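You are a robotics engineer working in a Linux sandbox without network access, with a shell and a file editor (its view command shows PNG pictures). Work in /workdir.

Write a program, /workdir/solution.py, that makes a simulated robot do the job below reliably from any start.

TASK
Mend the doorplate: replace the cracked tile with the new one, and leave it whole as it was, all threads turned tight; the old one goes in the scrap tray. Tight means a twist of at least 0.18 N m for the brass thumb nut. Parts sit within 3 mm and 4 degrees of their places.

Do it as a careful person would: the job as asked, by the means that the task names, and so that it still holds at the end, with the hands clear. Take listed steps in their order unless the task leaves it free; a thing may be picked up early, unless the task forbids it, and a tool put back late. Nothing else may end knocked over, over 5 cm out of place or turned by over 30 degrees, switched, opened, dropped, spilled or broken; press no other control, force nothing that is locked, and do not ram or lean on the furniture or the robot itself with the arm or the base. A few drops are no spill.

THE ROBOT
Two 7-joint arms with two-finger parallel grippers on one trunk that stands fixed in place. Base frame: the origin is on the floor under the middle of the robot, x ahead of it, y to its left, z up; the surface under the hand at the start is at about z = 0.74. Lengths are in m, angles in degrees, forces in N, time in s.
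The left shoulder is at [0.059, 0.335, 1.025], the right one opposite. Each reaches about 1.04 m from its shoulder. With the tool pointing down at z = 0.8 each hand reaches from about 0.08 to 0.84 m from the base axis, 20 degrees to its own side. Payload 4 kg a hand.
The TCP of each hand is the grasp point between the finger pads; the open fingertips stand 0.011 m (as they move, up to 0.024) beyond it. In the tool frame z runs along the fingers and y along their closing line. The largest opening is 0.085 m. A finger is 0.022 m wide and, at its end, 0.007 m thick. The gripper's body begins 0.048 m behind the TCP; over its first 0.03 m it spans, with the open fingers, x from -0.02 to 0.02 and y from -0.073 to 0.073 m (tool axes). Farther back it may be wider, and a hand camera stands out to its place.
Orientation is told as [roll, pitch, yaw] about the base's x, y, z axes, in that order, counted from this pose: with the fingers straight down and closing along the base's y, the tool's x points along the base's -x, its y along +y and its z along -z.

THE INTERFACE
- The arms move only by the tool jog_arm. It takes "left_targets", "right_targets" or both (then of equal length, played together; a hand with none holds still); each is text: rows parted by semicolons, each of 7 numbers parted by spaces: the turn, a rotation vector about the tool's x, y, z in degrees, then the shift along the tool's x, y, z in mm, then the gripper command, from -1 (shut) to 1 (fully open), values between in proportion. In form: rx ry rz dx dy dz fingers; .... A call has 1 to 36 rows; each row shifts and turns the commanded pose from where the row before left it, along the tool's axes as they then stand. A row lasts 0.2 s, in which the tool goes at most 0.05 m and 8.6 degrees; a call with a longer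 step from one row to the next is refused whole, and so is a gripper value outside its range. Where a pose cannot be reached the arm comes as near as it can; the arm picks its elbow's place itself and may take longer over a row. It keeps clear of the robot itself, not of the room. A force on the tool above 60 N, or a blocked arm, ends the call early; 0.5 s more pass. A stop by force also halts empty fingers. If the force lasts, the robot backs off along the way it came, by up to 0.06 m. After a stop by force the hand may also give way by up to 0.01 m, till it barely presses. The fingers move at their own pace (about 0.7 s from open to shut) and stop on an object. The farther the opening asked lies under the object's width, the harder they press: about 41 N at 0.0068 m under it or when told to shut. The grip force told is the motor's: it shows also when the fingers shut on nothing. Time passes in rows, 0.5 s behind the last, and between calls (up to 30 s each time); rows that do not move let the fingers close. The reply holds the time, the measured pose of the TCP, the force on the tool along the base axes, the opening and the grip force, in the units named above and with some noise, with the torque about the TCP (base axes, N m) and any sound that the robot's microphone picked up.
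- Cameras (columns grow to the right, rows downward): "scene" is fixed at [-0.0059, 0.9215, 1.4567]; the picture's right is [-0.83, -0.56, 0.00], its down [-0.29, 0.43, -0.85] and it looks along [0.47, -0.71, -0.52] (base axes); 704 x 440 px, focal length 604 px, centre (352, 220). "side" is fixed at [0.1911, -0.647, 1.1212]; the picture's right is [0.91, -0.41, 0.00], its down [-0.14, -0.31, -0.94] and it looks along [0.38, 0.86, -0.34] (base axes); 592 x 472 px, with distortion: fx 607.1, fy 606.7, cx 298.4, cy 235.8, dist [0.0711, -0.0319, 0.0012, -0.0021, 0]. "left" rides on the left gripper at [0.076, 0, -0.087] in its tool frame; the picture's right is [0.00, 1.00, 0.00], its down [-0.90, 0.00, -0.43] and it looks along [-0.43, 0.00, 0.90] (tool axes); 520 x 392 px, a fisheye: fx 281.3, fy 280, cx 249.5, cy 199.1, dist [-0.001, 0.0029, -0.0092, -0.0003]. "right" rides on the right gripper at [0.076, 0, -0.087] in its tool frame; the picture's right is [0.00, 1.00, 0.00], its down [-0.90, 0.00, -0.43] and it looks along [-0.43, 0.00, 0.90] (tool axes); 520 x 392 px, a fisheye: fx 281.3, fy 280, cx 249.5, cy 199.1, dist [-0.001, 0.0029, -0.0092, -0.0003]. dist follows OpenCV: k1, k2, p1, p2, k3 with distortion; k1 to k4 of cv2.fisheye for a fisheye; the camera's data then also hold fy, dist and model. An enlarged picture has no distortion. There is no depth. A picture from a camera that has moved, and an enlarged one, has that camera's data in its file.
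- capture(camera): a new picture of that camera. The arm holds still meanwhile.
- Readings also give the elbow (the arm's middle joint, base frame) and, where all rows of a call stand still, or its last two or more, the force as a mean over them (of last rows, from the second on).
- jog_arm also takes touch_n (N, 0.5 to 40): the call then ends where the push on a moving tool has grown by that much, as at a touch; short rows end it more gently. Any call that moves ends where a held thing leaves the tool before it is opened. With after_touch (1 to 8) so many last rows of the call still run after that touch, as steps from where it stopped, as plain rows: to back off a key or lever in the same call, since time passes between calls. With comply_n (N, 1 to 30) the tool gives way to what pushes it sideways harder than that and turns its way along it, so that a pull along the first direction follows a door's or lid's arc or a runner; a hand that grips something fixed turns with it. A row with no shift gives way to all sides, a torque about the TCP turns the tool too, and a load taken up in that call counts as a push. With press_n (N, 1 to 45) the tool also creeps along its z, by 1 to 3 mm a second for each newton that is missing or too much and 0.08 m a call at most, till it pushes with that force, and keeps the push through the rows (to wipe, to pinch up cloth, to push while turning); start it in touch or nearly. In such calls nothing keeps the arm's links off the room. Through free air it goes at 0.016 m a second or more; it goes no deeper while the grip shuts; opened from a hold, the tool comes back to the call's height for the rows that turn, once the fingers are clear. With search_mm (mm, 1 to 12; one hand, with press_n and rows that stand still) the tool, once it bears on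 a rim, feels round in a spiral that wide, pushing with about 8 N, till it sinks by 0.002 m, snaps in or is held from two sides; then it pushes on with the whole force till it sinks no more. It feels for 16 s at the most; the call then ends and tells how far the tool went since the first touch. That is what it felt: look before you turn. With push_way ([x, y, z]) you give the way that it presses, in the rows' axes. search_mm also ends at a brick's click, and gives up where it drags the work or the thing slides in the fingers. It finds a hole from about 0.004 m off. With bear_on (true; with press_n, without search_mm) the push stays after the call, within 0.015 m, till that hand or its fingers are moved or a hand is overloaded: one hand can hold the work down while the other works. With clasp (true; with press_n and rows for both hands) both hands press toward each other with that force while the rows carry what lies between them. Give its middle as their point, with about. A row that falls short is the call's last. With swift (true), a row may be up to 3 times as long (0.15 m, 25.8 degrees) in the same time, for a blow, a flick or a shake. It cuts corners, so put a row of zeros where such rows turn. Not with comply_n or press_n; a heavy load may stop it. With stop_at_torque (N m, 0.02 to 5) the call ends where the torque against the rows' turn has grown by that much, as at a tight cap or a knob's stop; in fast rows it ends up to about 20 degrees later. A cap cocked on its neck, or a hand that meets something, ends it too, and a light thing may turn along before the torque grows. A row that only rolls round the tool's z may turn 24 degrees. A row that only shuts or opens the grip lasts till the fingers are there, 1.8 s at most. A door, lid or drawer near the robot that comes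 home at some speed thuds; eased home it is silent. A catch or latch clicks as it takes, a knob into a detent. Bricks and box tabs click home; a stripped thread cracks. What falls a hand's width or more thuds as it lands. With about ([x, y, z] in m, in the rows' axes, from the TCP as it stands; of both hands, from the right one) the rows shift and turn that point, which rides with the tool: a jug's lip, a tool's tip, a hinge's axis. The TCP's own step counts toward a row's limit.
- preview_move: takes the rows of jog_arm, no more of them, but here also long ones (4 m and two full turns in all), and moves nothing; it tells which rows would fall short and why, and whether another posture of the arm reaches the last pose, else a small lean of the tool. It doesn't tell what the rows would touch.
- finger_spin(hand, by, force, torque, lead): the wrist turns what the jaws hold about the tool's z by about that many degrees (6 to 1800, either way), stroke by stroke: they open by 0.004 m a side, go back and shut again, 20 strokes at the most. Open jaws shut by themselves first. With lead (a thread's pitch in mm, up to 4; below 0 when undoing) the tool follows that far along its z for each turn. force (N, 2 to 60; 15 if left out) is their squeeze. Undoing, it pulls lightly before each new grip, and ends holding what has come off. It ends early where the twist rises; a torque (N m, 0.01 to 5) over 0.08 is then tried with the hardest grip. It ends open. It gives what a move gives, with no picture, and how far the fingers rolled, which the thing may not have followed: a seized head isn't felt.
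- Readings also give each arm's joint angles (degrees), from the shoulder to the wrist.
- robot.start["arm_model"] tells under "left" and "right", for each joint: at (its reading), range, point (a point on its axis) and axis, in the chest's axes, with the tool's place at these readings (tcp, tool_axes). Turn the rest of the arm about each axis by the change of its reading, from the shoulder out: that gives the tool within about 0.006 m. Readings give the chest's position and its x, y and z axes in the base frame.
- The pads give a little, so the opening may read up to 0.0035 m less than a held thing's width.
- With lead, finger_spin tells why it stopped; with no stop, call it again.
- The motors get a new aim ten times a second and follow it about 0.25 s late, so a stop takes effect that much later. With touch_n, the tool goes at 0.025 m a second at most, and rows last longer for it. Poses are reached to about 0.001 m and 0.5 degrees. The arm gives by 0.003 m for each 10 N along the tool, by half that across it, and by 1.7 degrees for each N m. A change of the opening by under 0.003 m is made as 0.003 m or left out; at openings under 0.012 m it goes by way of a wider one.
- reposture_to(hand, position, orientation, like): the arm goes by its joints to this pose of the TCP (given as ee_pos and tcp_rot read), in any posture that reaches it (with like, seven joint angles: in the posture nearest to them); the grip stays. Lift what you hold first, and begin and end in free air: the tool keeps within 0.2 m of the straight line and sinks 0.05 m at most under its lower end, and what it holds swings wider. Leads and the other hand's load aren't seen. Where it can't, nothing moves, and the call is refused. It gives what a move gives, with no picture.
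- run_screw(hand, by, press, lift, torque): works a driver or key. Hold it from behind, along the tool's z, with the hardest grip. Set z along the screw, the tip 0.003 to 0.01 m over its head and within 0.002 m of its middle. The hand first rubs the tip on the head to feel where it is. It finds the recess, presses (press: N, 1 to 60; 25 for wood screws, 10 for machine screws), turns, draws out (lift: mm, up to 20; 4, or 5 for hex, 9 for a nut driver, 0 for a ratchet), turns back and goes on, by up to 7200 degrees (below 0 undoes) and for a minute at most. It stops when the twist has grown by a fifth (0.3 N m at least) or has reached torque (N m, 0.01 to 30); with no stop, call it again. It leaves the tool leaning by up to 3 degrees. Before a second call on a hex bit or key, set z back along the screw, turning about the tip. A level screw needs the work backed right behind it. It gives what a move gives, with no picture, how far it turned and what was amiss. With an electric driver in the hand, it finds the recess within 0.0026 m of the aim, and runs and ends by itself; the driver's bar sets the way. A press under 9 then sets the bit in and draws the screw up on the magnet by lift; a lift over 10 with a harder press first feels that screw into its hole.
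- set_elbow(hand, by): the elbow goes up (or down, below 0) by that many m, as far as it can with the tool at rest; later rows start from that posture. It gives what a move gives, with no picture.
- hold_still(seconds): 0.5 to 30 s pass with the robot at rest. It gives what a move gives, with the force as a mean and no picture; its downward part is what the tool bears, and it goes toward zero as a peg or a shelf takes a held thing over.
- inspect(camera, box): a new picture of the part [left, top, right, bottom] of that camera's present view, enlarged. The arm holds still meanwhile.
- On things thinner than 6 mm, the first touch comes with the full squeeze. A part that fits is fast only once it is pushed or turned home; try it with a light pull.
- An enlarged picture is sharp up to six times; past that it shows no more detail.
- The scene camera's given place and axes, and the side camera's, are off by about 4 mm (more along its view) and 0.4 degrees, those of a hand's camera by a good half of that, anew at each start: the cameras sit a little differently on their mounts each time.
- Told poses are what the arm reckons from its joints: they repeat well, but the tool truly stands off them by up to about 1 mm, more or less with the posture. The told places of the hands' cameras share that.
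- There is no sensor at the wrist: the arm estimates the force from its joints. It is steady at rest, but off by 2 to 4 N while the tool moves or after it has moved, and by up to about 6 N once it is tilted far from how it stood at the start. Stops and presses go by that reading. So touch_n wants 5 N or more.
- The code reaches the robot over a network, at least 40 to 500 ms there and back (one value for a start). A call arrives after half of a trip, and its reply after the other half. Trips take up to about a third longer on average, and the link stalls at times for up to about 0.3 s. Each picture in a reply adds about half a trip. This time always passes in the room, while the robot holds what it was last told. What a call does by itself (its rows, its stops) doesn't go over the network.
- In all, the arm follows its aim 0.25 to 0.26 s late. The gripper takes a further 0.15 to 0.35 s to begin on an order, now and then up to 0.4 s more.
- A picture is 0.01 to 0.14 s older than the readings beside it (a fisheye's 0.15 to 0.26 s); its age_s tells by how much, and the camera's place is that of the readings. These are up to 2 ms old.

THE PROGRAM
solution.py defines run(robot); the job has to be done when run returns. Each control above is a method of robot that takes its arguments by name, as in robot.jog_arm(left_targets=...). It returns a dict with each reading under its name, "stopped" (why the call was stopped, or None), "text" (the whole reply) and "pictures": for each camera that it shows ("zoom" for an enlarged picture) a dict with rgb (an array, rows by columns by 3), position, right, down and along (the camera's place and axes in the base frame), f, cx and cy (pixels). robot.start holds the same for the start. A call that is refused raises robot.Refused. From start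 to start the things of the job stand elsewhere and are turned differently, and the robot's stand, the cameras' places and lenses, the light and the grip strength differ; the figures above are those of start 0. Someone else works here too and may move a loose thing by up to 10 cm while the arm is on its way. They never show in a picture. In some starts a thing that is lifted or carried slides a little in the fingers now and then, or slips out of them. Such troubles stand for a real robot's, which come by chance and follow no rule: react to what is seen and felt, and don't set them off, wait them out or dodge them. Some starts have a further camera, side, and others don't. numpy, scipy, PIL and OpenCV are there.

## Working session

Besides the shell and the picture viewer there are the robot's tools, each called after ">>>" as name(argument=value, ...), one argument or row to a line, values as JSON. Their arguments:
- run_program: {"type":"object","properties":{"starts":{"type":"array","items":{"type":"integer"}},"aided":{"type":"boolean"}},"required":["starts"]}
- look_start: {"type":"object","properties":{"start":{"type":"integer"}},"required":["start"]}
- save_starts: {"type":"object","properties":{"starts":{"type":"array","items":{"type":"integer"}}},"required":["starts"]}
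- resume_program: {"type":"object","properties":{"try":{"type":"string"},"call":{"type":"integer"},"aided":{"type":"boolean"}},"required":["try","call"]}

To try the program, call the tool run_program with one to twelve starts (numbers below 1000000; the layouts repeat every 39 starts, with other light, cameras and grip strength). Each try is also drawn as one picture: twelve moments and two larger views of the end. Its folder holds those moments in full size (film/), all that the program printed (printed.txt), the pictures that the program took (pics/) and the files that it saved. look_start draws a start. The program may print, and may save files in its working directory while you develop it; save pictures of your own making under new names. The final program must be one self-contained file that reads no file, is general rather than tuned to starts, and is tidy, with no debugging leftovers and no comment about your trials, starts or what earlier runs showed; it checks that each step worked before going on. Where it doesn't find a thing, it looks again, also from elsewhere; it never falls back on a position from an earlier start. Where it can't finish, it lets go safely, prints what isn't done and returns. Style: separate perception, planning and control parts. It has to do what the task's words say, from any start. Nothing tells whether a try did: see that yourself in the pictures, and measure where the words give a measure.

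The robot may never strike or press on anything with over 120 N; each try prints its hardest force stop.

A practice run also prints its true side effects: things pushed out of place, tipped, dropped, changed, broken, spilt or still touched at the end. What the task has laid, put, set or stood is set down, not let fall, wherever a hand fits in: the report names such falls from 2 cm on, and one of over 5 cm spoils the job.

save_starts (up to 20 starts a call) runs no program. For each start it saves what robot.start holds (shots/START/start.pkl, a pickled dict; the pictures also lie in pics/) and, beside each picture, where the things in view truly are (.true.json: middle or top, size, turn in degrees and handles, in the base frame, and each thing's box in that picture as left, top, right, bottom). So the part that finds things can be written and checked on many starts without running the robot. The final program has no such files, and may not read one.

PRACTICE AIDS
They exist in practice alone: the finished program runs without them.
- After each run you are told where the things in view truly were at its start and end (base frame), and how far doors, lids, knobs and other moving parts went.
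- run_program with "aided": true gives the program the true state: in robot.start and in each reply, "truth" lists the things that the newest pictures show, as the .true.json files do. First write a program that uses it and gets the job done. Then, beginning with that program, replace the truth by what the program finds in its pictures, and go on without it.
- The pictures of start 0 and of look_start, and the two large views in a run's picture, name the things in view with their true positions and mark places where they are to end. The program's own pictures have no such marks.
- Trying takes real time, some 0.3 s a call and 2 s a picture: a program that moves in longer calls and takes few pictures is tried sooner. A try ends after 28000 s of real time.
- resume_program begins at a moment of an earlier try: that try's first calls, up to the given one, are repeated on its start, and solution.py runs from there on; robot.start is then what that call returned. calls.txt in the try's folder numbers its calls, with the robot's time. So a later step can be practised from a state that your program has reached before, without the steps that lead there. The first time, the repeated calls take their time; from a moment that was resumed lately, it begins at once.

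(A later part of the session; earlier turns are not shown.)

```bash
cd /workdir && cat src/30*.py src/40*.py
```

```text
# ======================================================================================
# Planning
# ======================================================================================

SIDES = {'right': -1, 'left': 1}
WRIST = 0.31                # from the TCP back to the wrist
ARM_LENGTH = 0.728          # from the shoulder to the wrist, with the elbow not quite straight
ARM_FOLDED = 0.3
UPRIGHT_REACH = 0.695       # from the shoulder to where an upright hand can both look and work
ROLL_RANGE = 180            # how far the hand turns to either side of its middle yaw
LOOK_HEIGHT = 0.055         # how far over a grasp the hand takes its last look
CARRY_HEIGHT = 0.054        # of a carried part over the table: just clear of the nuts


def shoulder(side):
    return np.array([0.059, 0.335 * SIDES[side], 1.025])


def stretch(side, pose):
    return np.linalg.norm(transform(pose, (0, 0, WRIST)) - shoulder(side))


def span(side, points):
    """The level distance from the shoulder to points."""
    return np.linalg.norm(np.asarray(points)[..., :2] - shoulder(side)[:2], axis=-1)


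def middle_yaw(side, position):
    """The hand's yaw at this place with its last joint in the middle of its range."""
    return bearing(position - shoulder(side)) + 180 * SIDES[side]


def twist_of(side, pose):
    return abs(nearest(yaw_of(pose) - middle_yaw(side, pose[:3, 3]), 0))


def backed_off(pose, distance):
    return pose @ pose_at((0, 0, distance))


def drawn_in(side, pose, distance):
    """The pose shifted towards the shoulder."""
    return moved(pose, (*(-distance * heading(bearing(pose[:3, 3] - shoulder(side)))), 0))


def within_reach(side, pose):
    while stretch(side, pose) > ARM_LENGTH:
        pose = drawn_in(side, pose, 5 * MM)
    return pose


@dataclass
class Grasp:
    """A way to hold a part."""
    width: float
    hand: np.ndarray            # the hand's pose in the part's frame
    rest: np.ndarray            # how the part lies when it is set down from this grasp
    steps: int = 0              # how often it must be taken anew before it can be fitted
    effort: float = 0.0
    twists: tuple = (0, 180)    # those of the wrist at which the arm can make it
    spare: float = 0.0          # how much wider the part is between pads that meet it askew

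    @property
    def opening(self):
        return self.width + self.spare + 10 * MM


def plain_grasp(part, turn=0):
    """Upright and across the part, as it has to be held to be fitted."""
    return Grasp(part.size[1], pose_at((0, 0, part.tips + finger_reach(part.size[1])), turn), np.eye(4))


def leaning_hand(corner, lean, width):
    """The hand that leans towards x and has the lower corners of its pads at the given point."""
    return pose_at(corner, tilt=(0, lean)) @ pose_at((-FINGER_WIDTH / 2, 0, finger_reach(width)))


def quarter_turns(rest):
    """How many it takes to bring a part's top up."""
    return round(1 - rest[2, 2])


def grasps(part, pose):
    """Yields the ways of taking a part that lies like this."""
    rest = part.rest(pose)
    quarters = quarter_turns(rest)
    for turn in range(0, 360, 90 if part.symmetry or quarters == 1 else 15):
        lie = pose_at(yaw=-turn) @ rest
        base = np.linalg.inv(lie)
        length, width, height = (part.extent(axis) for axis in lie[:3, :3])
        tips = max(2.5 * MM, height - 20 * MM) if quarters else part.tips
        if width > FULL_OPENING:
            for x in BARS_X:
                yield Grasp(BAR_WIDTH, base @ pose_at((x, 0, tips + finger_reach(BAR_WIDTH))), rest, 1, 2)
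            continue

        plain = not quarters and np.isclose(width, part.size[1])
        off_flats = not part.symmetry and turn % NUT_FLATS > 0
        for shift in (0, length / 4, -length / 4):
            hand = pose_at((shift, 0, tips + finger_reach(width)))
            yield Grasp(width, base @ hand, rest, 0 if plain and not shift else quarters + 1, off_flats + bool(shift))

        for lean, skew in product(range(10, 61, 5), (0, 10, -10, 20, -20) if part.symmetry else (0,)):
            hand = pose_at(yaw=skew) @ leaning_hand((0, 0, 2.5 * MM), lean, width)
            effort = 7 + lean / 10 + abs(skew)
            yield Grasp(width, base @ hand, rest, quarters + 1, effort, (0, 60), 0.6 * MM * abs(skew))

        # Taken at a lean of 55 and set down at one of -35, the part makes a quarter turn. The pads must
        # cover its middle and clear the table both times.
        turned = pose_at((0, 0, length / 2), tilt=(0, -90)) @ pose_at((0, 0, -height / 2)) @ lie
        if turned[2, 2] > rest[2, 2] + 0.5:
            x = max(14.6 * MM - length / 2, 0)
            hand = leaning_hand((x, 0, max(2 * MM, height / 2 - 1.43 * x - 5 * MM)), 55, width)
            yield Grasp(width, base @ hand, turned, quarters, 0, (55, 105))


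class Table:
    """Where the table is bare, as several views agree on it."""

    def __init__(self, views, plate):
        self.grid = Grid(plate[:2, 3], 0.42, 3 * MM)
        self.z = plate[2, 3]
        bare, seen = np.sum([bare_table(view, self.grid, plate) for view in views], axis=0)
        self.free = (bare > 0.5 * seen) | (self.grid.distance_from(PLATE, plate) < 0.025)

    def strike_out(self, part, pose):
        self.free &= self.grid.distance_from(part, pose) > 0.02

    def clutter(self, points):
        """The share of the points that are not over bare table."""
        cells = np.round((points[:, :2] - self.grid.xy[0, 0]) / self.grid.cell).astype(int)
        return 1 - self.free[tuple(np.clip(cells, 0, self.grid.count - 1).T)].mean()


@dataclass
class Planner:
    """Chooses grasps and places for a part among the other things, by adding up points against each choice."""
    part: Part
    table: Table
    things: dict

    def awkwardness(self, side, grasp, pose):
        """Counts against a grasp: a stretched arm, a twisted wrist, and things in the gripper's way."""
        hand = pose @ grasp.hand
        stretches = [stretch(side, way) for way in (hand, backed_off(hand, LOOK_HEIGHT), raised(hand, CARRY_HEIGHT))]
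        twist, (least, most) = twist_of(side, hand), grasp.twists
        if min(stretches) < ARM_FOLDED or max(stretches) > ARM_LENGTH or not least <= twist <= most:
            return np.inf
        points = transform(hand, gripper_points(grasp.opening))
        depth = max(self.table.z - points[:, 2].min(), *(thing.depth(at, points) for thing, at in self.things.items()))
        return (60 * max(max(stretches) - 0.69, 0) + (twist / 130) ** 4 + (40 + depth / MM) * (depth > 0)
                + 3 * self.table.clutter(points[points[:, 2] < hand[2, 3] + 0.06]))

    def grasp(self, wanted, pose, goal, misses):
        """The side and the grasp by which the part gets soonest into the wanted hand, ready for the goal.

        `misses` are hand poses that have failed; the like of them are tried last.
        """
        def cost(choice):
            side, grasp = choice
            hands = [pose @ grasp.hand @ pose_at(yaw=turn) for turn in (0, 180)]
            failures = sum(not differs(hand, miss, 4 * MM, 20) for hand in hands for miss in misses)
            at_goal = (twist_of(side, goal @ grasp.hand) / 130) ** 4 if goal is not None and not grasp.steps else 0
            return (10 * grasp.steps + grasp.effort + 6 * (side != wanted) + 15 * failures + at_goal
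                    + self.awkwardness(side, grasp, pose))

        choice = min(product(SIDES, grasps(self.part, pose)), key=cost)
        if cost(choice) == np.inf:
            raise Trouble(f'the {self.part.name} lies out of reach')
        return choice

    def parking(self, side, grasp, hand, wanted):
        """Where the hand, now at the given pose, should set the part down for the wanted hand to take it."""
        following = [other for other in grasps(self.part, grasp.rest) if other.steps == quarter_turns(grasp.rest)]

        def judge(footing):
            cost = self.awkwardness(side, grasp, footing @ grasp.rest)
            return cost if cost == np.inf else cost + min(
                self.awkwardness(wanted, other, footing @ grasp.rest) for other in following)

        yaws = yaw_of(hand) - yaw_of(grasp.rest @ grasp.hand) + np.array(sorted(range(-165, 181, 15), key=abs))
        return self.spot(hand @ np.linalg.inv(grasp.hand), yaws, judge) @ grasp.rest

    def spot(self, near, yaws, judge):
        """The pose on bare table that is the best compromise of being near, roomy and good for the judge."""
        grid, room = self.table.grid, 0.028
        free = self.table.free & np.all([grid.distance_from(*thing) > 0 for thing in self.things.items()], axis=0)
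        headroom = ndimage.distance_transform_edt(self.table.free) * grid.cell
        way = np.linalg.norm(grid.xy - near[:2, 3], axis=-1) + 3 * np.maximum(0.1 - headroom, 0)
        costs = []
        for yaw in yaws:
            stamp = Grid((0, 0), max(self.part.size) / 2 + 2 * room, grid.cell)
            stamp = np.uint8(stamp.distance_from(self.part, pose_at(yaw=yaw)) <= room)
            fits = cv2.erode(np.uint8(free), stamp, borderValue=0)
            costs.append(np.where(fits, (way + abs(yaw - yaws[0]) * 0.5 * MM) / 0.03, np.inf)[::4, ::4])
        costs = np.array(costs)
        best, best_cost = None, np.inf
        for k, i, j in zip(*np.unravel_index(np.argsort(costs, axis=None), costs.shape)):
            if costs[k, i, j] >= best_cost:
                break
            pose = pose_at([*grid.xy[4 * i, 4 * j], self.table.z], yaws[k])
            cost = costs[k, i, j] + judge(pose)
            if cost < best_cost:
                best, best_cost = pose, cost
        if best is None:
            raise Trouble(f'there is no free place for the {self.part.name}')
        return best


# ======================================================================================
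# Control
# ======================================================================================

TOOL_AXES = np.diag([-1.0, 1.0, -1.0])      # the robot's tool axes in the hand's frame
SQUEEZE = 8 * MM                            # shutting this far under a part's width gives the full grip
USUAL_POSTURE = [0, -4, 0, 120, 0, 64, 0]   # elbow up, wrist in the middle of its range


class Hand:
    """One arm with its gripper and camera."""

    def __init__(self, robot, side):
        self.robot, self.side = robot, side
        self.reading = robot.start
        self.start = self.pose
        self.aim = self.pose                # the pose that the rows have led to
        self.yaw = self.measured_yaw()      # of the aim, counted without wrapping
        self.opening = FULL_OPENING
        self.camera = Camera(robot.start['pictures'][side])
        self.camera_place = np.linalg.inv(self.pose) @ self.camera.told
        self.calibrated = False
        self.part = None                    # what it holds, by which grasp, and that part's pose in the hand
        self.grasp = None
        self.hold = None

    @property
    def pose(self):
        pose = pose_at(self.reading[f'{self.side}_ee_pos'])
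        pose[:3, :3] = Rotation.from_euler('xyz', self.reading[f'{self.side}_tcp_rot'], degrees=True).as_matrix()
        return pose

    @property
    def width(self):
        return self.reading[f'{self.side}_grip_width']

    @property
    def torque(self):
        """The torque on the hand about the vertical."""
        return self.reading[f'{self.side}_ft_torque'][2]

    @property
    def part_pose(self):
        return self.pose @ self.hold

    def wait(self):
        self.reading = self.robot.hold_still(seconds=0.5)

    def look(self, points=None, hidden=()):
        """A view of the points, enlarged; without points, the whole view."""
        self.wait()
        self.camera.told = self.pose @ self.camera_place
        picture = take_picture(self.robot, self.side, self.camera, points)
        return View(picture, self.camera.mount, [*gripper_solids(self.pose, self.width), *hidden])

    def row_to(self, pose):
        """The row that takes the aim to the pose, as exactly as the robot reads it."""
        step = np.linalg.inv(self.aim) @ pose
        turn = np.round(Rotation.from_matrix(step[:3, :3]).as_rotvec(degrees=True), 1)
        return self.row(turn, np.round(step[:3, 3] / MM, 1))

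    def row(self, turn=(0, 0, 0), shift_mm=(0, 0, 0)):
        self.aim = self.aim @ moved(np.eye(4), np.multiply(shift_mm, MM), turn)
        numbers = [*TOOL_AXES @ turn, *TOOL_AXES @ shift_mm]
        return ' '.join(f'{number:.1f}' for number in numbers) + f' {2 * self.opening / FULL_OPENING - 1:.3f}'

    def send(self, rows, **stops):
        """Plays the rows and returns whether one of the given stops ended them early."""
        stopped = None
        while rows and not stopped:
            self.reading = self.robot.jog_arm(**{f'{self.side}_targets': ';'.join(rows[:36])}, **stops)
            rows, stopped = rows[36:], self.reading['stopped']
        if stopped:
            self.take_stock(stopped, expected=bool(stops))
        self.check_hold()
        return bool(stopped)

    def take_stock(self, stopped, expected):
        """After a stop, the robot goes on from where the hand stands."""
        self.aim, self.yaw = self.pose, self.measured_yaw()
        if not expected:
            self.wait()
            self.check_hold()
            raise Blocked(f'the {self.side} hand was stopped: {stopped}')

    def measured_yaw(self):
        roll = SIDES[self.side] * self.reading[f'{self.side}_joint angles'][6]
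        return nearest(yaw_of(self.pose), middle_yaw(self.side, self.pose[:3, 3]) - roll)

    def check_hold(self):
        if self.part and self.width < self.grasp.width - 5 * MM:
            part, self.part = self.part, None
            raise Slipped(f'the {part.name} slipped out of the fingers', self.part_pose)

    def move(self, goal, step=40 * MM, **stops):
        """Goes to the goal in a straight line, turning whichever way the wrist allows."""
        middle = middle_yaw(self.side, goal[:3, 3])
        yaw = nearest(yaw_of(goal), self.yaw)
        if abs(yaw - middle) > ROLL_RANGE + (15 if abs(yaw - self.yaw) < 15 else 0):
            yaw = nearest(yaw, middle)
        start = np.array([*self.aim[:3, 3], self.yaw, *tilt_of(self.aim)])
        change = np.array([*goal[:3, 3], yaw, *tilt_of(goal)]) - start
        count = int(max(np.linalg.norm(change[:3]) / step, np.linalg.norm(change[3:]) / 8)) + 1
        ways = [start + change * (k + 1) / count for k in range(count)]
        self.yaw = yaw
        return self.send([self.row_to(pose_at(way[:3], way[3], way[4:])) for way in ways], **stops)

    def go(self, goal, step=40 * MM):
        """Moves through free air and checks that the hand got there."""
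        self.move(goal, step)
        if differs(self.pose, goal, 1.5 * MM, 3):
            self.wait()
            self.aim[:3, 3] = self.pose[:3, 3]
            self.move(goal, step)
            if differs(self.pose, goal, 8 * MM, 3):
                raise Blocked(f'the {self.side} hand cannot reach its goal')

    def travel(self, goal, height):
        """Goes up, over and down to the goal, with the TCP no lower than `height` on the way."""
        for pose in (self.aim, goal):
            if pose[2, 3] < height - 3 * MM and gap(self.aim, goal) > 10 * MM:
                self.go(raised(pose, height - pose[2, 3]))
        self.go(goal)

    def feel(self, goal):
        """Creeps towards the goal till the hand touches something; returns how far short it stopped."""
        self.move(goal, 2 * MM, touch_n=5)
        return self.pose[2, 3] - goal[2, 3]

    def lower_to(self, goal, beyond=6 * MM):
        """Feels for something to stand on at the goal; returns how far over the goal the hand stopped."""
        return self.feel(raised(goal, -beyond)) - beyond

    def wiggle(self, radius):
        """Leans lightly on what it touches and circles once, so that a chamfer can take hold."""
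        centre = raised(self.aim, -1 * MM)
        turns = [moved(centre, (*radius * heading(angle), 0)) for angle in range(0, 405, 45)]
        self.send([self.row_to(pose) for pose in [centre, *turns, centre]])

    def roll(self, angle, rise=0.0, step=23.0, opening=None):
        """Turns about the fingers' axis, rising evenly; with `opening`, the fingers go there first."""
        rows = []
        if opening:
            self.opening = opening
            rows.append(self.row())
        count = int(max(abs(angle) / step, abs(rise) / (2 * MM))) + 1
        turns, rises = (np.diff(np.round(np.linspace(0, total, count + 1), 1)) for total in (angle, rise / MM))
        self.yaw += angle
        self.send(rows + [self.row((0, 0, turn), (0, 0, up)) for turn, up in zip(turns, rises)])

    def set_opening(self, opening):
        self.opening = min(opening, FULL_OPENING)
        self.send([self.row()])

    def shut_on(self, part, grasp):
        self.set_opening(grasp.width - SQUEEZE)
        if not -4.5 * MM < self.width - grasp.width < 2.5 * MM + grasp.spare:
            raise Slipped(f'the fingers did not get hold of the {part.name}')
        self.part, self.grasp, self.hold = part, grasp, np.linalg.inv(grasp.hand)

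    def let_go(self, room=14 * MM):
        self.part = None
        self.set_opening(self.width + room)

    def rest(self):
        """Draws the hand up and back, out of the other one's way, and gives the arm its usual posture."""
        place = shoulder(self.side) + (0.25, 0, -0.03)
        twist = np.clip(self.yaw - middle_yaw(self.side, self.aim[:3, 3]), -160, 160)
        self.move(within_reach(self.side, raised(self.aim, max(TABLE_Z + 0.16 - self.aim[2, 3], 0))))
        self.move(pose_at(place, middle_yaw(self.side, place) + twist))
        self.reading = self.robot.reposture_to(hand=self.side, position=place.tolist(), orientation=[0, 0, 180],
                                               like=USUAL_POSTURE)
        self.aim, self.yaw = self.pose, self.measured_yaw()
        self.check_hold()


def take_picture(robot, name, camera, points=None):
    if points is None:
        return robot.capture(camera=name)['pictures'][name]
    return robot.inspect(camera=name, box=camera.box_around(points))['pictures']['zoom']


NUT_OPENING = 35 * MM
NUT_SHUT = NUT.size[1] - SQUEEZE
FIRM_PRESS = 5.5 * MM       # the arm gives this much under the push that keeps the loose plate from turning
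TIGHT = 0.25                # N m: the twist asked for, with a margin for the arm's coarse sense of torque


def stroke_end(hand, way):
    """The yaw near one end of the wrist's range at which the pads meet the nut's flats as they do now."""
    return nearest(hand.yaw, middle_yaw(hand.side, hand.aim[:3, 3]) + 160 * way, NUT_FLATS)


def wind(hand, yaw, height):
    """Turns the open fingers round the nut to a new yaw and height."""
    hand.roll(yaw - hand.yaw, height - hand.aim[2, 3], opening=NUT_OPENING)


def grip_nut(hand, press=0.0):
    """Shuts the fingers on two flats of the nut and leans on it."""
    hand.set_opening(NUT_SHUT)
    if hand.width > NUT.size[1]:
        inward = np.sign(middle_yaw(hand.side, hand.aim[:3, 3]) - hand.yaw)
        wind(hand, hand.yaw + inward * NUT_FLATS / 2, hand.aim[2, 3])
        hand.set_opening(NUT_SHUT)
    if hand.width < NUT.size[1] - 5 * MM:
        raise Slipped('the thumb nut is not between the fingers')
    if press:
        hand.send([hand.row(shift_mm=(0, 0, -press / MM))])


def turn_nut(hand, angle, step=23.0):
    """Turns the gripped nut along its thread."""
    hand.roll(angle, angle / 360 * THREAD_PITCH, step)


def unscrew(hand, height, done, wanted):
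    """Turns the nut on from `done` to `wanted` degrees off its seat, at which the TCP has the given height."""
    while done < wanted:
        wind(hand, stroke_end(hand, -1), height + min(done / 360, THREAD_TURNS) * THREAD_PITCH)
        grip_nut(hand)
        angle = min(stroke_end(hand, 1) - hand.yaw, wanted - done)
        turn_nut(hand, angle)
        done += round(angle)


def screw_down(hand, height):
    """Turns the nut down from the start of its thread; returns the twist reached, 0 if it never gets tight.

    Torque can only be read at rest, so the last part of the way is gone in small steps.
    """
    to_go, idle = THREAD_TURNS * 360, []
    while to_go > -3 * 360:
        far = to_go > 120
        wind(hand, stroke_end(hand, 1), height + max(to_go, 0) / 360 * THREAD_PITCH)
        grip_nut(hand, 1.5 * MM if far else FIRM_PRESS)
        start, end = hand.yaw, stroke_end(hand, -1)
        if far:
            turn_nut(hand, -min(start - end, to_go - 75))
            idle.append(hand.torque)
        else:
            twist = tighten(hand, end, idle)
            if twist:
                return twist
        to_go -= start - hand.yaw
    return 0


def tighten(hand, end, idle):
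    """Steps on to the yaw `end`, or till the nut is tight. `idle` gathers the torques read while it ran free.

    Single readings scatter, so only a very high one, or three high ones in a row, count.
    """
    twists = np.zeros(3)
    while True:
        taking = twists[1:].max() > 0.6 * TIGHT
        if hand.yaw < end - 15 * taking + 1:
            return 0
        turn_nut(hand, -5 if taking else -min(15, hand.yaw - end), 8)
        twists = np.append(twists[1:], hand.torque - np.median(idle))
        if twists[2] > 1.8 * TIGHT or (twists[0] > 0.8 * TIGHT and twists[1:].mean() > TIGHT):
            return twists[1:].max()
        if twists[2] < TIGHT:
            idle.append(hand.torque)
```

```bash
cd /workdir && sed -n 1,290p src/50*.py
```

```text
# ======================================================================================
# The job
# ======================================================================================

WORK_AREA = (0.6, -0.05), 0.55      # the middle and the radius of what the hands can reach


class Bench:
    """What is known of the things on the table, and the ways of looking that keep it up to date."""

    def __init__(self, robot):
        self.robot = robot
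        self.hands = {side: Hand(robot, side) for side in SIDES}
        self.cameras = {name: Camera(picture) for name, picture in robot.start['pictures'].items() if name not in SIDES}
        self.active = None
        self.z = TABLE_Z
        self.table = None
        self.plate = None
        self.plate_home = None
        self.fitted = {}            # the parts on the plate, with their poses in its frame
        self.loose = {}             # the other things, with the poses in which they were last seen

    @property
    def plate_shape(self):
        return PLATE if FRAME in self.fitted else BARE_PLATE

    def others(self, part):
        things = {PLATE: self.plate, **{other: self.plate @ seat for other, seat in self.fitted.items()}, **self.loose}
        return {other: pose for other, pose in things.items() if other is not part}

    def twins(self, part):
        """Solids that cover the things that the part could be taken for."""
        return [other.hull(pose) for other, pose in self.others(part).items() if other.tips and other.size == part.size]

    def planner(self, part):
        return Planner(part, self.table, self.others(part))

    def use(self, hand):
        """Gives the bench to this hand."""
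        if self.active is not hand:
            for other in self.hands.values():
                if other is not hand:
                    other.rest()
            self.active = hand
        if not hand.calibrated and self.table:
            self.calibrate(hand)

    def travel(self, hand, goal):
        height = self.z + 0.085
        if hand.part:
            height = self.z + CARRY_HEIGHT + hand.pose[2, 3] - hand.part.lowest(hand.part_pose)
        elif leans(hand.aim) and angle_between(hand.aim, goal) > 20:
            hand.rest()
        hand.travel(goal, height)

    def look(self, name, points=None, hidden=()):
        """A view from the named camera, with the given solids and whatever its hand holds masked out."""
        if name in self.cameras:
            return View(take_picture(self.robot, name, self.cameras[name], points), hidden=hidden)
        hand = self.hands[name]
        return hand.look(points, [*hidden, hand.part.hull(hand.part_pose, 2 * MM)] if hand.part else hidden)

    def viewpoints(self, hand, pose, height):
        """Takes the hand over the pose and yields at three yaws, so that no glare spoils every view."""
        place = within_reach(hand.side, pose_at([*pose[:2, 3], self.z + height]))[:3, 3]
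        way = 1 if hand.yaw < middle_yaw(hand.side, hand.aim[:3, 3]) else -1
        for turn in (-120, 0, 120):
            self.travel(hand, pose_at(place, middle_yaw(hand.side, place) + way * turn))
            yield

    def inspect(self, name, part, guess, hidden, play):
        """The part's pose in an enlarged view, or None. What is not at table height is only a picture of it."""
        pose = measure(self.look(name, part.hull(guess, 0.018), hidden), part, guess, play)
        return pose if pose is not None and -0.012 < part.lowest(pose) - self.z < 0.055 else None

    def scan(self, name, part, middle, reach, heights, hidden, play=None):
        """Looks over an area for the part, then at the likely places enlarged."""
        whole = self.look(name, hidden=hidden)
        found = [hit for height in heights for hit in match(whole, part, [*middle, self.z + height], reach)]
        for score, guess in sorted(found, key=lambda hit: -hit[0])[:4]:
            pose = self.inspect(name, part, guess, hidden, play) if score > 0.28 else None
            if pose is not None:
                return pose
        return None

    def search(self, part, heights=(0,), hidden=(), play=None):
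        """Finds the part anywhere on the table: with every camera as it stands, then with the hands elsewhere."""
        def sweeps():
            yield from ('right', *self.cameras, 'left')
            for hand in self.hands.values():
                if self.active in (None, hand) or not self.active.part:
                    self.use(hand)
                    for x, y in ((0.45, 0.05), (0.5, 0.3)):
                        for _ in self.viewpoints(hand, pose_at((x, y * SIDES[hand.side], 0)), 0.29):
                            yield hand.side
                    hand.rest()
            yield from self.cameras

        for name in sweeps():
            pose = self.scan(name, part, *WORK_AREA, heights, hidden, play)
            if pose is not None:
                return pose
        raise Trouble(f'the {part.name} is nowhere to be seen')

    def locate(self, hand, part, guess, play=None):
        """The part's pose: where it should be, else near there from other sides, else anywhere."""
        twins = self.twins(part)
        pose = self.inspect(hand.side, part, guess, twins, play)
        if pose is not None:
            return pose
        heights = (0, BACK_TOP, NUT.seat) if part.tips else (0,)
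        for _ in self.viewpoints(hand, guess, 0.15):
            pose = self.scan(hand.side, part, guess[:2, 3], 0.2, heights, twins)
            if pose is not None:
                break
        else:
            pose = self.search(part, heights, twins)
            self.use(hand)
        return turned_like(part, pose, guess)

    def see(self, hand, part, play=None):
        """Looks where a loose thing lies now; returns its pose."""
        pose = self.locate(hand, part, self.loose[part], play)
        if np.linalg.norm(tilt_of(part.footing(pose))) < 3:
            pose = part.levelled(pose, part.footing(pose)[2, 3])
        self.loose[part] = raised(pose, max(self.z - part.lowest(pose), 0))
        return self.loose[part]

    def see_plate(self, hand):
        self.plate = PLATE.levelled(self.locate(hand, self.plate_shape, self.plate), self.z)

    def plate_stayed(self, hand):
        """Looks at the plate; if someone has moved it, it is to be left there."""
        before = self.plate
        self.see_plate(hand)
        if differs(before, self.plate):
            self.plate_home = self.plate @ np.linalg.inv(before) @ self.plate_home
        return not differs(before, self.plate)

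    def approach_plate(self, hand, hover):
        """Brings the hand to a pose in the plate's frame and sees that the plate is still there."""
        self.use(hand)
        for _ in range(3):
            self.travel(hand, within_reach(hand.side, self.plate @ hover))
            if self.plate_stayed(hand):
                return
        raise Trouble('the doorplate does not stay put')

    def calibrate(self, hand):
        """Finds how the hand's camera sits, from views of the plate from three sides; returns the views."""
        for _ in range(3):
            views = [hand.look() for _ in self.viewpoints(hand, self.plate, 0.13)]
            play = LYING if self.table else (*LYING[:2], 5 * MM, *LYING[3:])
            found = fit(views, self.plate_shape, self.plate, play, 8 * MM, calibrate=True)
            if found.support > SURE:
                hand.camera.mount, hand.calibrated = found.mount, True
                self.plate = PLATE.levelled(found.pose, self.z)
                return views
            self.see_plate(hand)
        raise Trouble(f'the {hand.side} camera gives no steady view of the doorplate')


class Handler:
    """Picks parts up and puts them down, and goes after those that move or slip."""

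    def __init__(self, bench):
        self.bench = bench

    def bring(self, part, taker, deliver, arrived, goal=None):
        """Works till the part is seen in a pose that `arrived` accepts.

        `deliver` gets it there once the hand `taker` holds it plainly. A part that this hand cannot take so
        is first moved, or turned over, by whichever hand can.
        """
        bench, misses, trouble = self.bench, [], None
        for _ in range(40):
            hand = bench.active
            try:
                if trouble:
                    self.recover(hand, part, trouble)
                    trouble = None
                elif hand.part and hand is taker and not hand.grasp.steps:
                    deliver()
                elif hand.part:
                    self.park(hand, taker)
                elif arrived(bench.loose[part]):
                    return
                else:
                    self.pick_up(part, taker, goal, misses)
            except (Slipped, Blocked) as error:
                trouble = error
        raise Trouble(f'the {part.name} could not be brought to its place')

    def recover(self, hand, part, trouble):
        print(f'Trying again, because {trouble}.')
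        bench = self.bench
        if isinstance(trouble, Blocked):
            hand.rest()
            return
        if trouble.pose is not None:
            bench.loose[part] = part.levelled(trouble.pose, bench.z)
        self.withdraw(hand)
        bench.see(hand, part)

    def pick_up(self, part, taker, goal, misses):
        """Looks at the part from over the best grasp and takes it, unless it proves to lie elsewhere."""
        bench, guess = self.bench, self.bench.loose[part]
        side, grasp = bench.planner(part).grasp(taker.side, guess, goal, misses)
        hand = bench.hands[side]
        bench.use(hand)
        misses.append(guess @ grasp.hand)
        hand.opening = grasp.opening
        bench.travel(hand, backed_off(guess @ grasp.hand, LOOK_HEIGHT))
        if not differs(guess, bench.see(hand, part)):
            self.reach_down(hand, part, bench.loose[part] @ grasp.hand)
            hand.shut_on(part, grasp)
        misses.pop()
        if hand.part:
            self.lift(hand)

    def reach_down(self, hand, part, goal):
        self.bench.travel(hand, backed_off(goal, 0.03))
        if hand.feel(goal) > 2.5 * MM:
            raise Slipped(f'the fingers met something on their way down to the {part.name}')

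    def lift(self, hand):
        height = max(self.bench.z + CARRY_HEIGHT - hand.part.lowest(hand.part_pose), 0.015)
        hand.go(raised(hand.aim, height), 6 * MM)

    def withdraw(self, hand):
        """Opens the fingers and draws them back."""
        if hand.part or hand.opening < hand.width - 1 * MM:
            hand.let_go()
        hand.move(backed_off(hand.aim, 0.02), 10 * MM)
        hand.move(within_reach(hand.side, raised(hand.aim, max(self.bench.z + 0.09 - hand.aim[2, 3], 0.02))))

    def carry_over(self, hand, place):
        above = raised(place, self.bench.z + CARRY_HEIGHT - hand.part.lowest(place))
        self.bench.travel(hand, within_reach(hand.side, above @ np.linalg.inv(hand.hold)))

    def see_hold(self, hand, points=()):
        """Measures how the part lies in the fingers; returns the view, which shows the points too."""
        view = hand.look(np.vstack([hand.part.hull(hand.part_pose, 4 * MM), *points]))
        pose = measure(view, hand.part, hand.part_pose, HELD, least=LIKELY)
        if pose is not None:
            hand.hold = np.linalg.inv(hand.pose) @ pose
        view.hide(hand.part.hull(hand.part_pose, 1 * MM))
        return view

    def set_down(self, hand, place):
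        """Lowers the held part till it stands; lets go only if that is at the height of the place."""
        part, plain = hand.part, not hand.grasp.steps
        self.carry_over(hand, place)
        if plain:
            self.see_hold(hand)
        goal = place @ np.linalg.inv(hand.hold)
        hand.go(raised(goal, 0.035))
        if not -3 * MM < hand.lower_to(goal) < (3 if plain else 10) * MM:
            self.lift(hand)
            return False
        self.withdraw(hand)
        self.bench.loose[part] = place
        self.bench.see(hand, part)
        return True

    def park(self, hand, taker):
        """Sets the held part down on bare table, where the hand `taker` can take it well."""
        part = hand.part
        place = self.bench.planner(part).parking(hand.side, hand.grasp, hand.pose, taker.side)
        if not self.set_down(hand, place):
            self.bench.table.strike_out(part, part.footing(place))

    def fit_in(self, hand, seat, entry):
        """Lowers the held part into its seat on the plate, which it enters `entry` higher up, and lets go."""
        part = hand.part
        for nudge in ((0, 0), (0, 0), (0, 0), (0.6, 0), (-0.6, 0), (0, 0.6), (0, -0.6), (1.1, 0), (-1.1, 0)):
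            goal = self.take_aim(hand, seat) @ pose_at([*np.multiply(nudge, MM), 0]) @ np.linalg.inv(hand.hold)
            hand.go(raised(goal, entry + 10 * MM))
            hand.go(raised(goal, entry + 3 * MM), 3 * MM)
            short = hand.lower_to(goal)
            if short > entry / 2 and not part.symmetry:
                hand.wiggle(0.7 * MM)
                short = hand.lower_to(goal)
            if abs(short) < min(entry / 2, 4 * MM):
                self.withdraw(hand)
                self.bench.see_plate(hand)
                self.bench.loose[part] = self.bench.plate @ seat
                self.bench.see(hand, part, SEATED)
                return
            self.lift(hand)
```

```bash
cd /workdir && sed -n 290,600p src/50*.py; cat dev/debug.py
```

```text
            self.lift(hand)
        raise Trouble(f'the {part.name} does not go into its place')

    def take_aim(self, hand, seat):
        """Holds the part by its seat and measures both in one picture; returns the seat's pose."""
        bench, part = self.bench, hand.part
        for _ in range(3):
            place = bench.plate @ seat
            aside = (place @ np.linalg.inv(hand.hold))[:3, :2] @ part.aside
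            if part is FRAME:
                aside *= np.sign(aside @ (shoulder(hand.side) - place[:3, 3]))
            self.carry_over(hand, moved(place, aside))
            nearby = transform(moved(hand.pose, -aside), box((-0.11, 0), (-0.056, 0.056), (0,)))
            nearby[:, 2] = bench.z + BACK_TOP
            view = self.see_hold(hand, [nearby])
            found = fit([view], bench.plate_shape, bench.plate, KNOWN)
            if found.support > 0.5:
                bench.plate = PLATE.levelled(found.pose, bench.z)
                place = pose_at((found.pose @ seat)[:3, 3], yaw_of(found.pose @ seat))
                return place if part.symmetry else raised(find_stud(view, raised(place, -seat[2, 3])), seat[2, 3])
            if bench.plate_stayed(hand):
                return bench.plate @ seat
        raise Trouble('the doorplate does not stay put')


class Job:
    """The steps of the repair. Each one looks first and checks its result."""

    def __init__(self, robot):
        self.bench = Bench(robot)
        self.handler = Handler(self.bench)
        self.hand = None            # the hand that works at the plate
        self.pocket = None          # the seat of the seven, in the plate's frame
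        self.nuts = {replace(NUT, name=f'{name} thumb nut'): NUT.seat_at(x)
                     for name, x in zip(('left', 'right'), STUDS_X)}
        self.bench.fitted = {FRAME: FRAME.seat_at(0), **self.nuts, **{replace(STUD): STUD.seat_at(x) for x in STUDS_X}}

    def steps(self):
        return [('finding the things', self.survey),
                ('measuring the doorplate', self.study_plate),
                *[(f'taking off the {nut.name}', partial(self.take_off_nut, nut)) for nut in self.nuts],
                ('taking off the frame', self.take_off_frame),
                ('putting the cracked tile in the scrap tray', self.scrap_old_tile),
                ('fitting the new tile', self.fit_new_tile),
                ('fitting the frame', self.fit_frame),
                *[(f'doing up the {nut.name}', partial(self.fit_nut, nut)) for nut in self.nuts],
                ('leaving the doorplate where it lay', self.put_plate_back)]

    def survey(self):
        bench = self.bench
        bench.plate = PLATE.levelled(bench.search(PLATE), bench.z)
        bench.loose[TRAY] = TRAY.levelled(bench.search(TRAY), bench.z)
        bench.loose[NEW_TILE] = bench.search(NEW_TILE, (8 * MM,), [PLATE.hull(bench.plate)], LOOSE)
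        spans = {side: span(side, bench.plate[:3, 3]) for side in SIDES}
        self.hand = bench.hands['right' if spans['right'] < UPRIGHT_REACH else min(spans, key=spans.get)]

    def study_plate(self):
        """Calibrates the camera, feels how high the plate lies, reads its digits and maps the table."""
        bench, hand = self.bench, self.hand
        wide = [View(bench.robot.start['pictures'][side], hidden=gripper_solids(other.start, FULL_OPENING))
                for side, other in bench.hands.items()]
        bench.use(hand)
        views = bench.calibrate(hand)
        self.feel_height()
        found = fit(views, PLATE, bench.plate, (*LYING[:2], 0.1 * MM, 0.03, 0.03, 5), 8 * MM, calibrate=True)
        hand.camera.mount = found.mount
        views = [view.mounted(found.mount) for view in views]
        bench.plate, seven = find_seven(views, PLATE.levelled(found.pose, bench.z))
        bench.plate_home = bench.plate
        bench.table = Table(views + wide, bench.plate)
        bench.fitted.update({OLD_TILE if x == seven else replace(OTHER_TILE): OLD_TILE.seat_at(x) for x in POCKETS_X})
        self.pocket = bench.fitted[OLD_TILE]

    def feel_height(self):
        """Sets the fingertips on the plate's back, on both sides of the frame."""
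        bench, hand = self.bench, self.hand
        hand.set_opening(0.075)
        goal = bench.plate @ self.easiest(pose_at((0, 0, BACK_TOP + finger_reach(0.075))))
        if stretch(hand.side, raised(goal, LOOK_HEIGHT)) > ARM_LENGTH:
            return
        bench.travel(hand, raised(goal, 0.035))
        error = hand.lower_to(goal, 10 * MM)
        hand.go(raised(goal, LOOK_HEIGHT))
        if abs(error) < 8 * MM:
            bench.z += error
            bench.plate = raised(bench.plate, error)

    def easiest(self, local):
        """Of a hand pose in the plate's frame and the same turned by half, the one that twists the wrist less."""
        choices = (local, local @ pose_at(yaw=180))
        return min(choices, key=lambda pose: twist_of(self.hand.side, self.bench.plate @ pose))

    def slide_plate(self, goal):
        """Draws the plate over the table by its frame, to the pose that the function `goal` gives."""
        bench, hand = self.bench, self.hand
        local = self.easiest(FRAME.seat_at(0) @ plain_grasp(FRAME).hand)
        hand.opening = 0.075
        bench.approach_plate(hand, backed_off(local, LOOK_HEIGHT))
        with suppress(Slipped):
            self.handler.reach_down(hand, FRAME, bench.plate @ local)
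            hand.set_opening(FRAME.size[1] - SQUEEZE)
            bench.plate = goal()
            hand.go(bench.plate @ local, 8 * MM)
        self.handler.withdraw(hand)
        bench.see_plate(hand)

    def draw_plate_near(self):
        bench, side = self.bench, self.hand.side

        def too_far(plate, reach=UPRIGHT_REACH - 0.015):
            return np.inf if span(side, transform(plate, box(STUDS_X, (0,), (0,)))).max() > reach else 0

        if too_far(bench.plate, UPRIGHT_REACH + 0.01):
            planner = Planner(PLATE, bench.table, bench.loose)
            self.slide_plate(lambda: planner.spot(bench.plate, [yaw_of(bench.plate)], too_far))

    def take_off_nut(self, nut):
        seat = self.loosen_nut(nut)
        self.bench.loose[nut] = self.bench.plate @ self.bench.fitted.pop(nut)
        with suppress(Slipped):
            self.free_nut(nut, seat)
        self.put_aside(nut)

    def loosen_nut(self, nut):
        """Breaks the nut loose, pressing harder if the plate turns along; returns the hand's pose at the nut."""
        bench, hand = self.bench, self.hand
        press = FIRM_PRESS
        for _ in range(4):
            self.draw_plate_near()
            position = (bench.plate @ self.nuts[nut])[:3, 3]
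            turn = nearest(0, middle_yaw(hand.side, position) - 160 - yaw_of(bench.plate), NUT_FLATS)
            local = self.nuts[nut] @ plain_grasp(nut, turn).hand
            hand.opening = NUT_OPENING + 5 * MM
            bench.approach_plate(hand, backed_off(local, LOOK_HEIGHT))
            seat = bench.plate @ local
            with suppress(Slipped):
                self.handler.reach_down(hand, nut, seat)
                grip_nut(hand, press)
                turn_nut(hand, 30, 5)
                wind(hand, hand.yaw, seat[2, 3])
                plate = measure(bench.look(hand.side), PLATE, bench.plate, reach=0.08)
                if plate is None or not differs(bench.plate, plate, 0.03, 15):
                    return seat
                bench.plate = plate
                press += FIRM_PRESS / 2
            self.handler.withdraw(hand)
        raise Trouble(f'the {nut.name} does not come loose')

    def free_nut(self, nut, seat):
        """Undoes the loose nut and lifts it off its stud, unless the plate comes up with it."""
        bench, hand = self.bench, self.hand
        done = 30
        for wanted in 360 * (THREAD_TURNS + np.array([0.75, 2, 4])):
            unscrew(hand, seat[2, 3], done, wanted)
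            hand.shut_on(nut, plain_grasp(nut))
            hand.go(raised(hand.aim, 0.015), 4 * MM)
            plate = measure(bench.look(hand.side), PLATE, bench.plate, LOOSE)
            if plate is None or (plate @ self.nuts[nut])[2, 3] < bench.z + nut.seat + 5 * MM:
                return
            hand.go(raised(hand.aim, -0.015), 4 * MM)
            hand.let_go()
            done = wanted
        raise Trouble(f'the {nut.name} does not come off its stud')

    def put_aside(self, part):
        def on_table(pose):
            return not leans(pose) and pose[2, 3] < self.bench.z + 4 * MM

        self.handler.bring(part, self.hand, partial(self.handler.park, self.hand, self.hand), on_table)

    def release(self, part):
        """Looks at the plate from over a part that only lies on it, and counts that part as loose."""
        bench = self.bench
        hover = backed_off(self.easiest(bench.fitted[part] @ plain_grasp(part).hand), LOOK_HEIGHT)
        bench.approach_plate(self.hand, hover)
        bench.loose[part] = bench.plate @ bench.fitted.pop(part)

    def take_off_frame(self):
        self.release(FRAME)
        self.put_aside(FRAME)

    def scrap_old_tile(self):
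        bench, handler, hand = self.bench, self.handler, self.hand
        self.release(OLD_TILE)
        spans = {side: span(side, bench.loose[TRAY][:3, 3]) for side in SIDES}
        if spans[hand.side] > UPRIGHT_REACH - 0.1:
            hand = bench.hands[min(spans, key=spans.get)]

        def deliver():
            guess = bench.loose[TRAY]
            twist = hand.yaw - middle_yaw(hand.side, guess[:3, 3])
            yaw = yaw_of(hand.part_pose) + np.clip(twist, -150, 150) - twist
            handler.carry_over(hand, pose_at(guess[:3, 3], yaw))
            tray = bench.see(hand, TRAY)
            if gap(guess, tray) < 0.02:
                place = pose_at([*tray[:2, 3], bench.z + TRAY_FLOOR], yaw)
                beyond = span(hand.side, place[:3, 3]) - UPRIGHT_REACH
                handler.set_down(hand, drawn_in(hand.side, place, np.clip(beyond, 0, 0.018)))

        def in_tray(pose):
            footing = OLD_TILE.footing(pose)
            return (not leans(footing) and footing[2, 3] < bench.z + 0.012 and gap(footing, bench.loose[TRAY]) < 0.05
                    and gap(footing, bench.see(bench.active, TRAY)) < 0.05)

        handler.bring(OLD_TILE, hand, deliver, in_tray)

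    def seat(self, part, seat, entry, tolerance=(2.5 * MM, 3)):
        """Brings a loose part to a pose in the plate's frame, which it enters `entry` higher up."""
        bench, hand = self.bench, self.hand

        def deliver():
            turn = 0 if part.symmetry else yaw_of(self.easiest(seat) @ hand.hold)
            self.handler.fit_in(hand, seat @ pose_at(yaw=turn), entry)

        def seated(pose):
            return not differs(turned_like(part, pose, bench.plate @ seat), bench.plate @ seat, *tolerance)

        self.handler.bring(part, hand, deliver, seated, bench.plate @ seat if part.symmetry else None)

    def fit_part(self, part, seat, rim):
        self.seat(part, seat, rim - part.seat)
        del self.bench.loose[part]
        self.bench.fitted[part] = seat

    def fit_new_tile(self):
        self.fit_part(NEW_TILE, self.pocket, BACK_TOP)

    def fit_frame(self):
        self.fit_part(FRAME, FRAME.seat_at(0), STUD_TOP)

    def fit_nut(self, nut):
        bench, handler, hand = self.bench, self.handler, self.hand
        seat = self.nuts[nut]
        thread_start = raised(seat, THREAD_TURNS * THREAD_PITCH)
        for _ in range(3):
            self.draw_plate_near()
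            self.seat(nut, thread_start, STUD_TOP - thread_start[2, 3], (4 * MM, 10))
            grip = pose_at([*bench.loose[nut][:2, 3], bench.z + nut.seat], hand.yaw) @ plain_grasp(nut).hand
            twist = 0
            bench.use(hand)
            with suppress(Slipped):
                hand.opening = NUT_OPENING
                handler.reach_down(hand, nut, raised(grip, THREAD_TURNS * THREAD_PITCH))
                twist = screw_down(hand, grip[2, 3])
            handler.withdraw(hand)
            bench.see_plate(hand)
            bench.loose[nut] = bench.plate @ seat
            if not differs(bench.see(hand, nut, SEATED), bench.plate @ seat, 3 * MM, 5):
                if not twist:
                    break
                print(f'The {nut.name} is done up with {twist:.2f} N m.')
                del bench.loose[nut]
                bench.fitted[nut] = seat
                return
        raise Trouble(f'the {nut.name} does not get tight on its seat')

    def put_plate_back(self):
        bench = self.bench
        for _ in range(2):
            if differs(bench.plate_home, bench.plate, 1.5 * MM, 1.5):
                self.slide_plate(lambda: bench.plate_home)

    def finish(self):
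        """Sets down whatever is still held and takes the hands away."""
        bench, handler = self.bench, self.handler
        for hand in bench.hands.values():
            with suppress(Trouble, bench.robot.Refused):
                if hand.part and hand.part.lowest(hand.part_pose) > bench.z + STUD_TOP:
                    handler.park(hand, hand)
            with suppress(Trouble, bench.robot.Refused):
                if hand.part:
                    hand.feel(raised(hand.aim, bench.z - hand.part.lowest(hand.part_pose)))
                if hand.aim[2, 3] < bench.z + 0.08:
                    handler.withdraw(hand)
            with suppress(Trouble, bench.robot.Refused):
                hand.rest()


def run(robot):
    job = Job(robot)
    steps = job.steps()
    try:
        while steps:
            steps[0][1]()
            steps.pop(0)
        print('The doorplate is mended.')
    except (Trouble, robot.Refused) as trouble:
        print(f'Stopped because {trouble}. Not done: ' + ', '.join(name for name, _ in steps) + '.')
    job.finish()


# ---------------- development logging (not part of the final file) ----------------
import pickle, traceback, time as _time
np.set_printoptions(precision=1, suppress=True, linewidth=200)
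_LOG = open('log.txt', 'w', buffering=1)
_S = {'t': 0, 'calls': 0, 'pics': [], 'depth': 0}
def _p(*a): print('%6.1f c%d' % (_S['t'], _S['calls']), *a, file=_LOG)
def _d(p): return 'None' if p is None else '%s y%.1f t%s' % (p[:3, 3] * 1000, yaw_of(p), tilt_of(p))
def _pp(part, p): return 'mid %s low %.1f up%s foot %s' % (transform(p, part.middle) * 1000, part.lowest(p) * 1000, p[:3, 2] * 10, _d(part.footing(p)).split('] ', 1)[1])
def _truth(part, p):
    try:
        t = _S.get('truth') or []
        t = t['things'] if isinstance(t, dict) else t
        t = [x for x in t if part.name.split()[-1] in x['name'].split()[-1] and 'centre' in x]
        if not t: return ''
        m = transform(p, part.middle); x = min(t, key=lambda x: np.linalg.norm(x['centre'] - m))
        return '   TRUTH %s err %s tilt %s' % (x['name'][:7], (m - x['centre']) * 1000, x.get('tilt'))
    except Exception as e: return ' ?%r' % e
def _j(h): return 'j%s' % np.round(h.reading[h.side + '_joint angles']).astype(int)
class _Robot:
    def __init__(s, r): s.r = r; s.start = r.start; s.Refused = r.Refused
    def __getattr__(s, n):
        def f(**k):
            try: out = getattr(s.r, n)(**k)
            except s.r.Refused as e: _p('REFUSED', n, k, e); raise
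            _S['calls'] += 1; _S['t'] = out.get('time_s', _S['t'])
            if out.get('stopped') and 'as much as was asked' not in out['stopped']: _p('   stopped:', out['stopped'][:200])
            if out.get('pictures') and 'truth' in out: _S['truth'] = out['truth']
            for key in out:
                if 'sound' in key or 'heard' in key: _p('   SOUND', key, out[key])
            return out
        return f
def _wrap(owner, name, say):
    old = getattr(owner, name) if owner else globals()[name]
    def new(*a, **k):
        out = old(*a, **k); text = say(out, *a, **k)
        if text: _p(text)
        return out
    setattr(owner, name, new) if owner else globals().__setitem__(name, new)
_wrap(None, 'fit', lambda o, views, part, guess, *a, **k: (a[0] is not TUMBLED and (o.support > 0.4 or a[0] is not LOOSE)) and '      fit %s %.2f %s d%s' % (part.name, o.support, _d(o.pose), (o.pose[:3, 3] - guess[:3, 3]) * 1000) + (' mount %s' % _d(o.mount) if k.get('calibrate') else ''))
_wrap(None, 'measure', lambda o, view, part, *a, **k: '    MEASURE FAILED %s' % part.name if o is None else None)
_wrap(None, 'match', lambda o, view, part, c, reach, *a, **k: reach > 0.02 and '      match %s r%.2f %s' % (part.name, reach, ' '.join('%.2f%s' % (s, p[:2, 3] * 1000) for s, p in o)))
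_wrap(Planner, 'grasp', lambda o, pl, wanted, pose, *a: '  GRASP %s %s steps %d effort %.1f awk %.1f twist %.0f w%.0f hand %s' % (pl.part.name, o[0], o[1].steps, o[1].effort, pl.awkwardness(*o, pose), twist_of(o[0], pose @ o[1].hand), o[1].width * 1000, _d(pose @ o[1].hand)))
_wrap(Planner, 'parking', lambda o, pl, side, g, *a: '  parking %s hand %s' % (_pp(pl.part, o), _d(o @ g.hand)))
_wrap(Bench, 'see', lambda o, b, h, part, *a: '  see %s %s%s' % (part.name, _pp(part, o), _truth(part, o)))
_wrap(Hand, 'rest', lambda o, h: '  rest %s %s' % (h.side, _j(h)))
_wrap(Handler, 'recover', lambda o, j, h, part, t: '  RECOVERED from: %s' % t)
_wrap(Hand, 'feel', lambda o, h, goal: '  feel %s short %.1f xy%s F%s w%.1f %s' % (h.side, o * 1000, (h.pose[:2, 3] - goal[:2, 3]) * 1000, np.array(h.reading[h.side + '_ft_force']), h.width * 1000, ('touch ' if h.reading['stopped'] else '') + _j(h)))
_wrap(Hand, 'shut_on', lambda o, h, part, g: '  shut %s w%.1f f%.0f %s' % (part.name, h.width * 1000, h.reading[h.side + '_gripper_force'], _d(h.pose)))
_wrap(Hand, 'wiggle', lambda o, h, r: '  WIGGLE z%.1f' % (h.pose[2, 3] * 1000))
_wrap(None, 'turn_nut', lambda o, h, angle, *a, **k: '  turn %.0f yaw %.0f w%.1f z%.1f F%s T%.2f j7 %.0f' % (angle, h.yaw, h.width * 1000, h.pose[2, 3] * 1000, np.array(h.reading[h.side + '_ft_force']), h.torque, h.reading[h.side + '_joint angles'][6]))
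_wrap(Handler, 'see_hold', lambda o, j, h, *a: '  hold %s' % _d(h.hold))
_wrap(Job, 'feel_height', lambda o, j: '  level %.1f' % (j.bench.z * 1000))
_wrap(Job, 'slide_plate', lambda o, j, g: '  SLID to %s' % _d(j.bench.plate))
_blocked = Blocked.__init__
def _say_blocked(s, m): Trouble.__init__(s, m); _p('BLOCKED', m, *[(_j(h), _d(h.pose), 'aim', _d(h.aim)) for h in _S['job'].bench.hands.values() if h.side in m])
Blocked.__init__ = _say_blocked
_steps = Job.steps
def _logged(job):
    _S['job'] = job
    def one(name, step):
        def f():
            _p('==', name, _d(job.bench.plate))
            try: step()
            except Exception: _p(traceback.format_exc()); raise
            if name.startswith('measuring'): cv2.imwrite('table.png', job.bench.table.free[::-1, ::-1].astype('u1') * 255)
        return name, f
    return [one(*s) for s in _steps(job)]
Job.steps = _logged
_run = run
def run(robot):
    t = _time.time(); _run(_Robot(robot)); _p('end'); print('sim %.0f s, real %.0f s' % (_S['t'], _time.time() - t))
```

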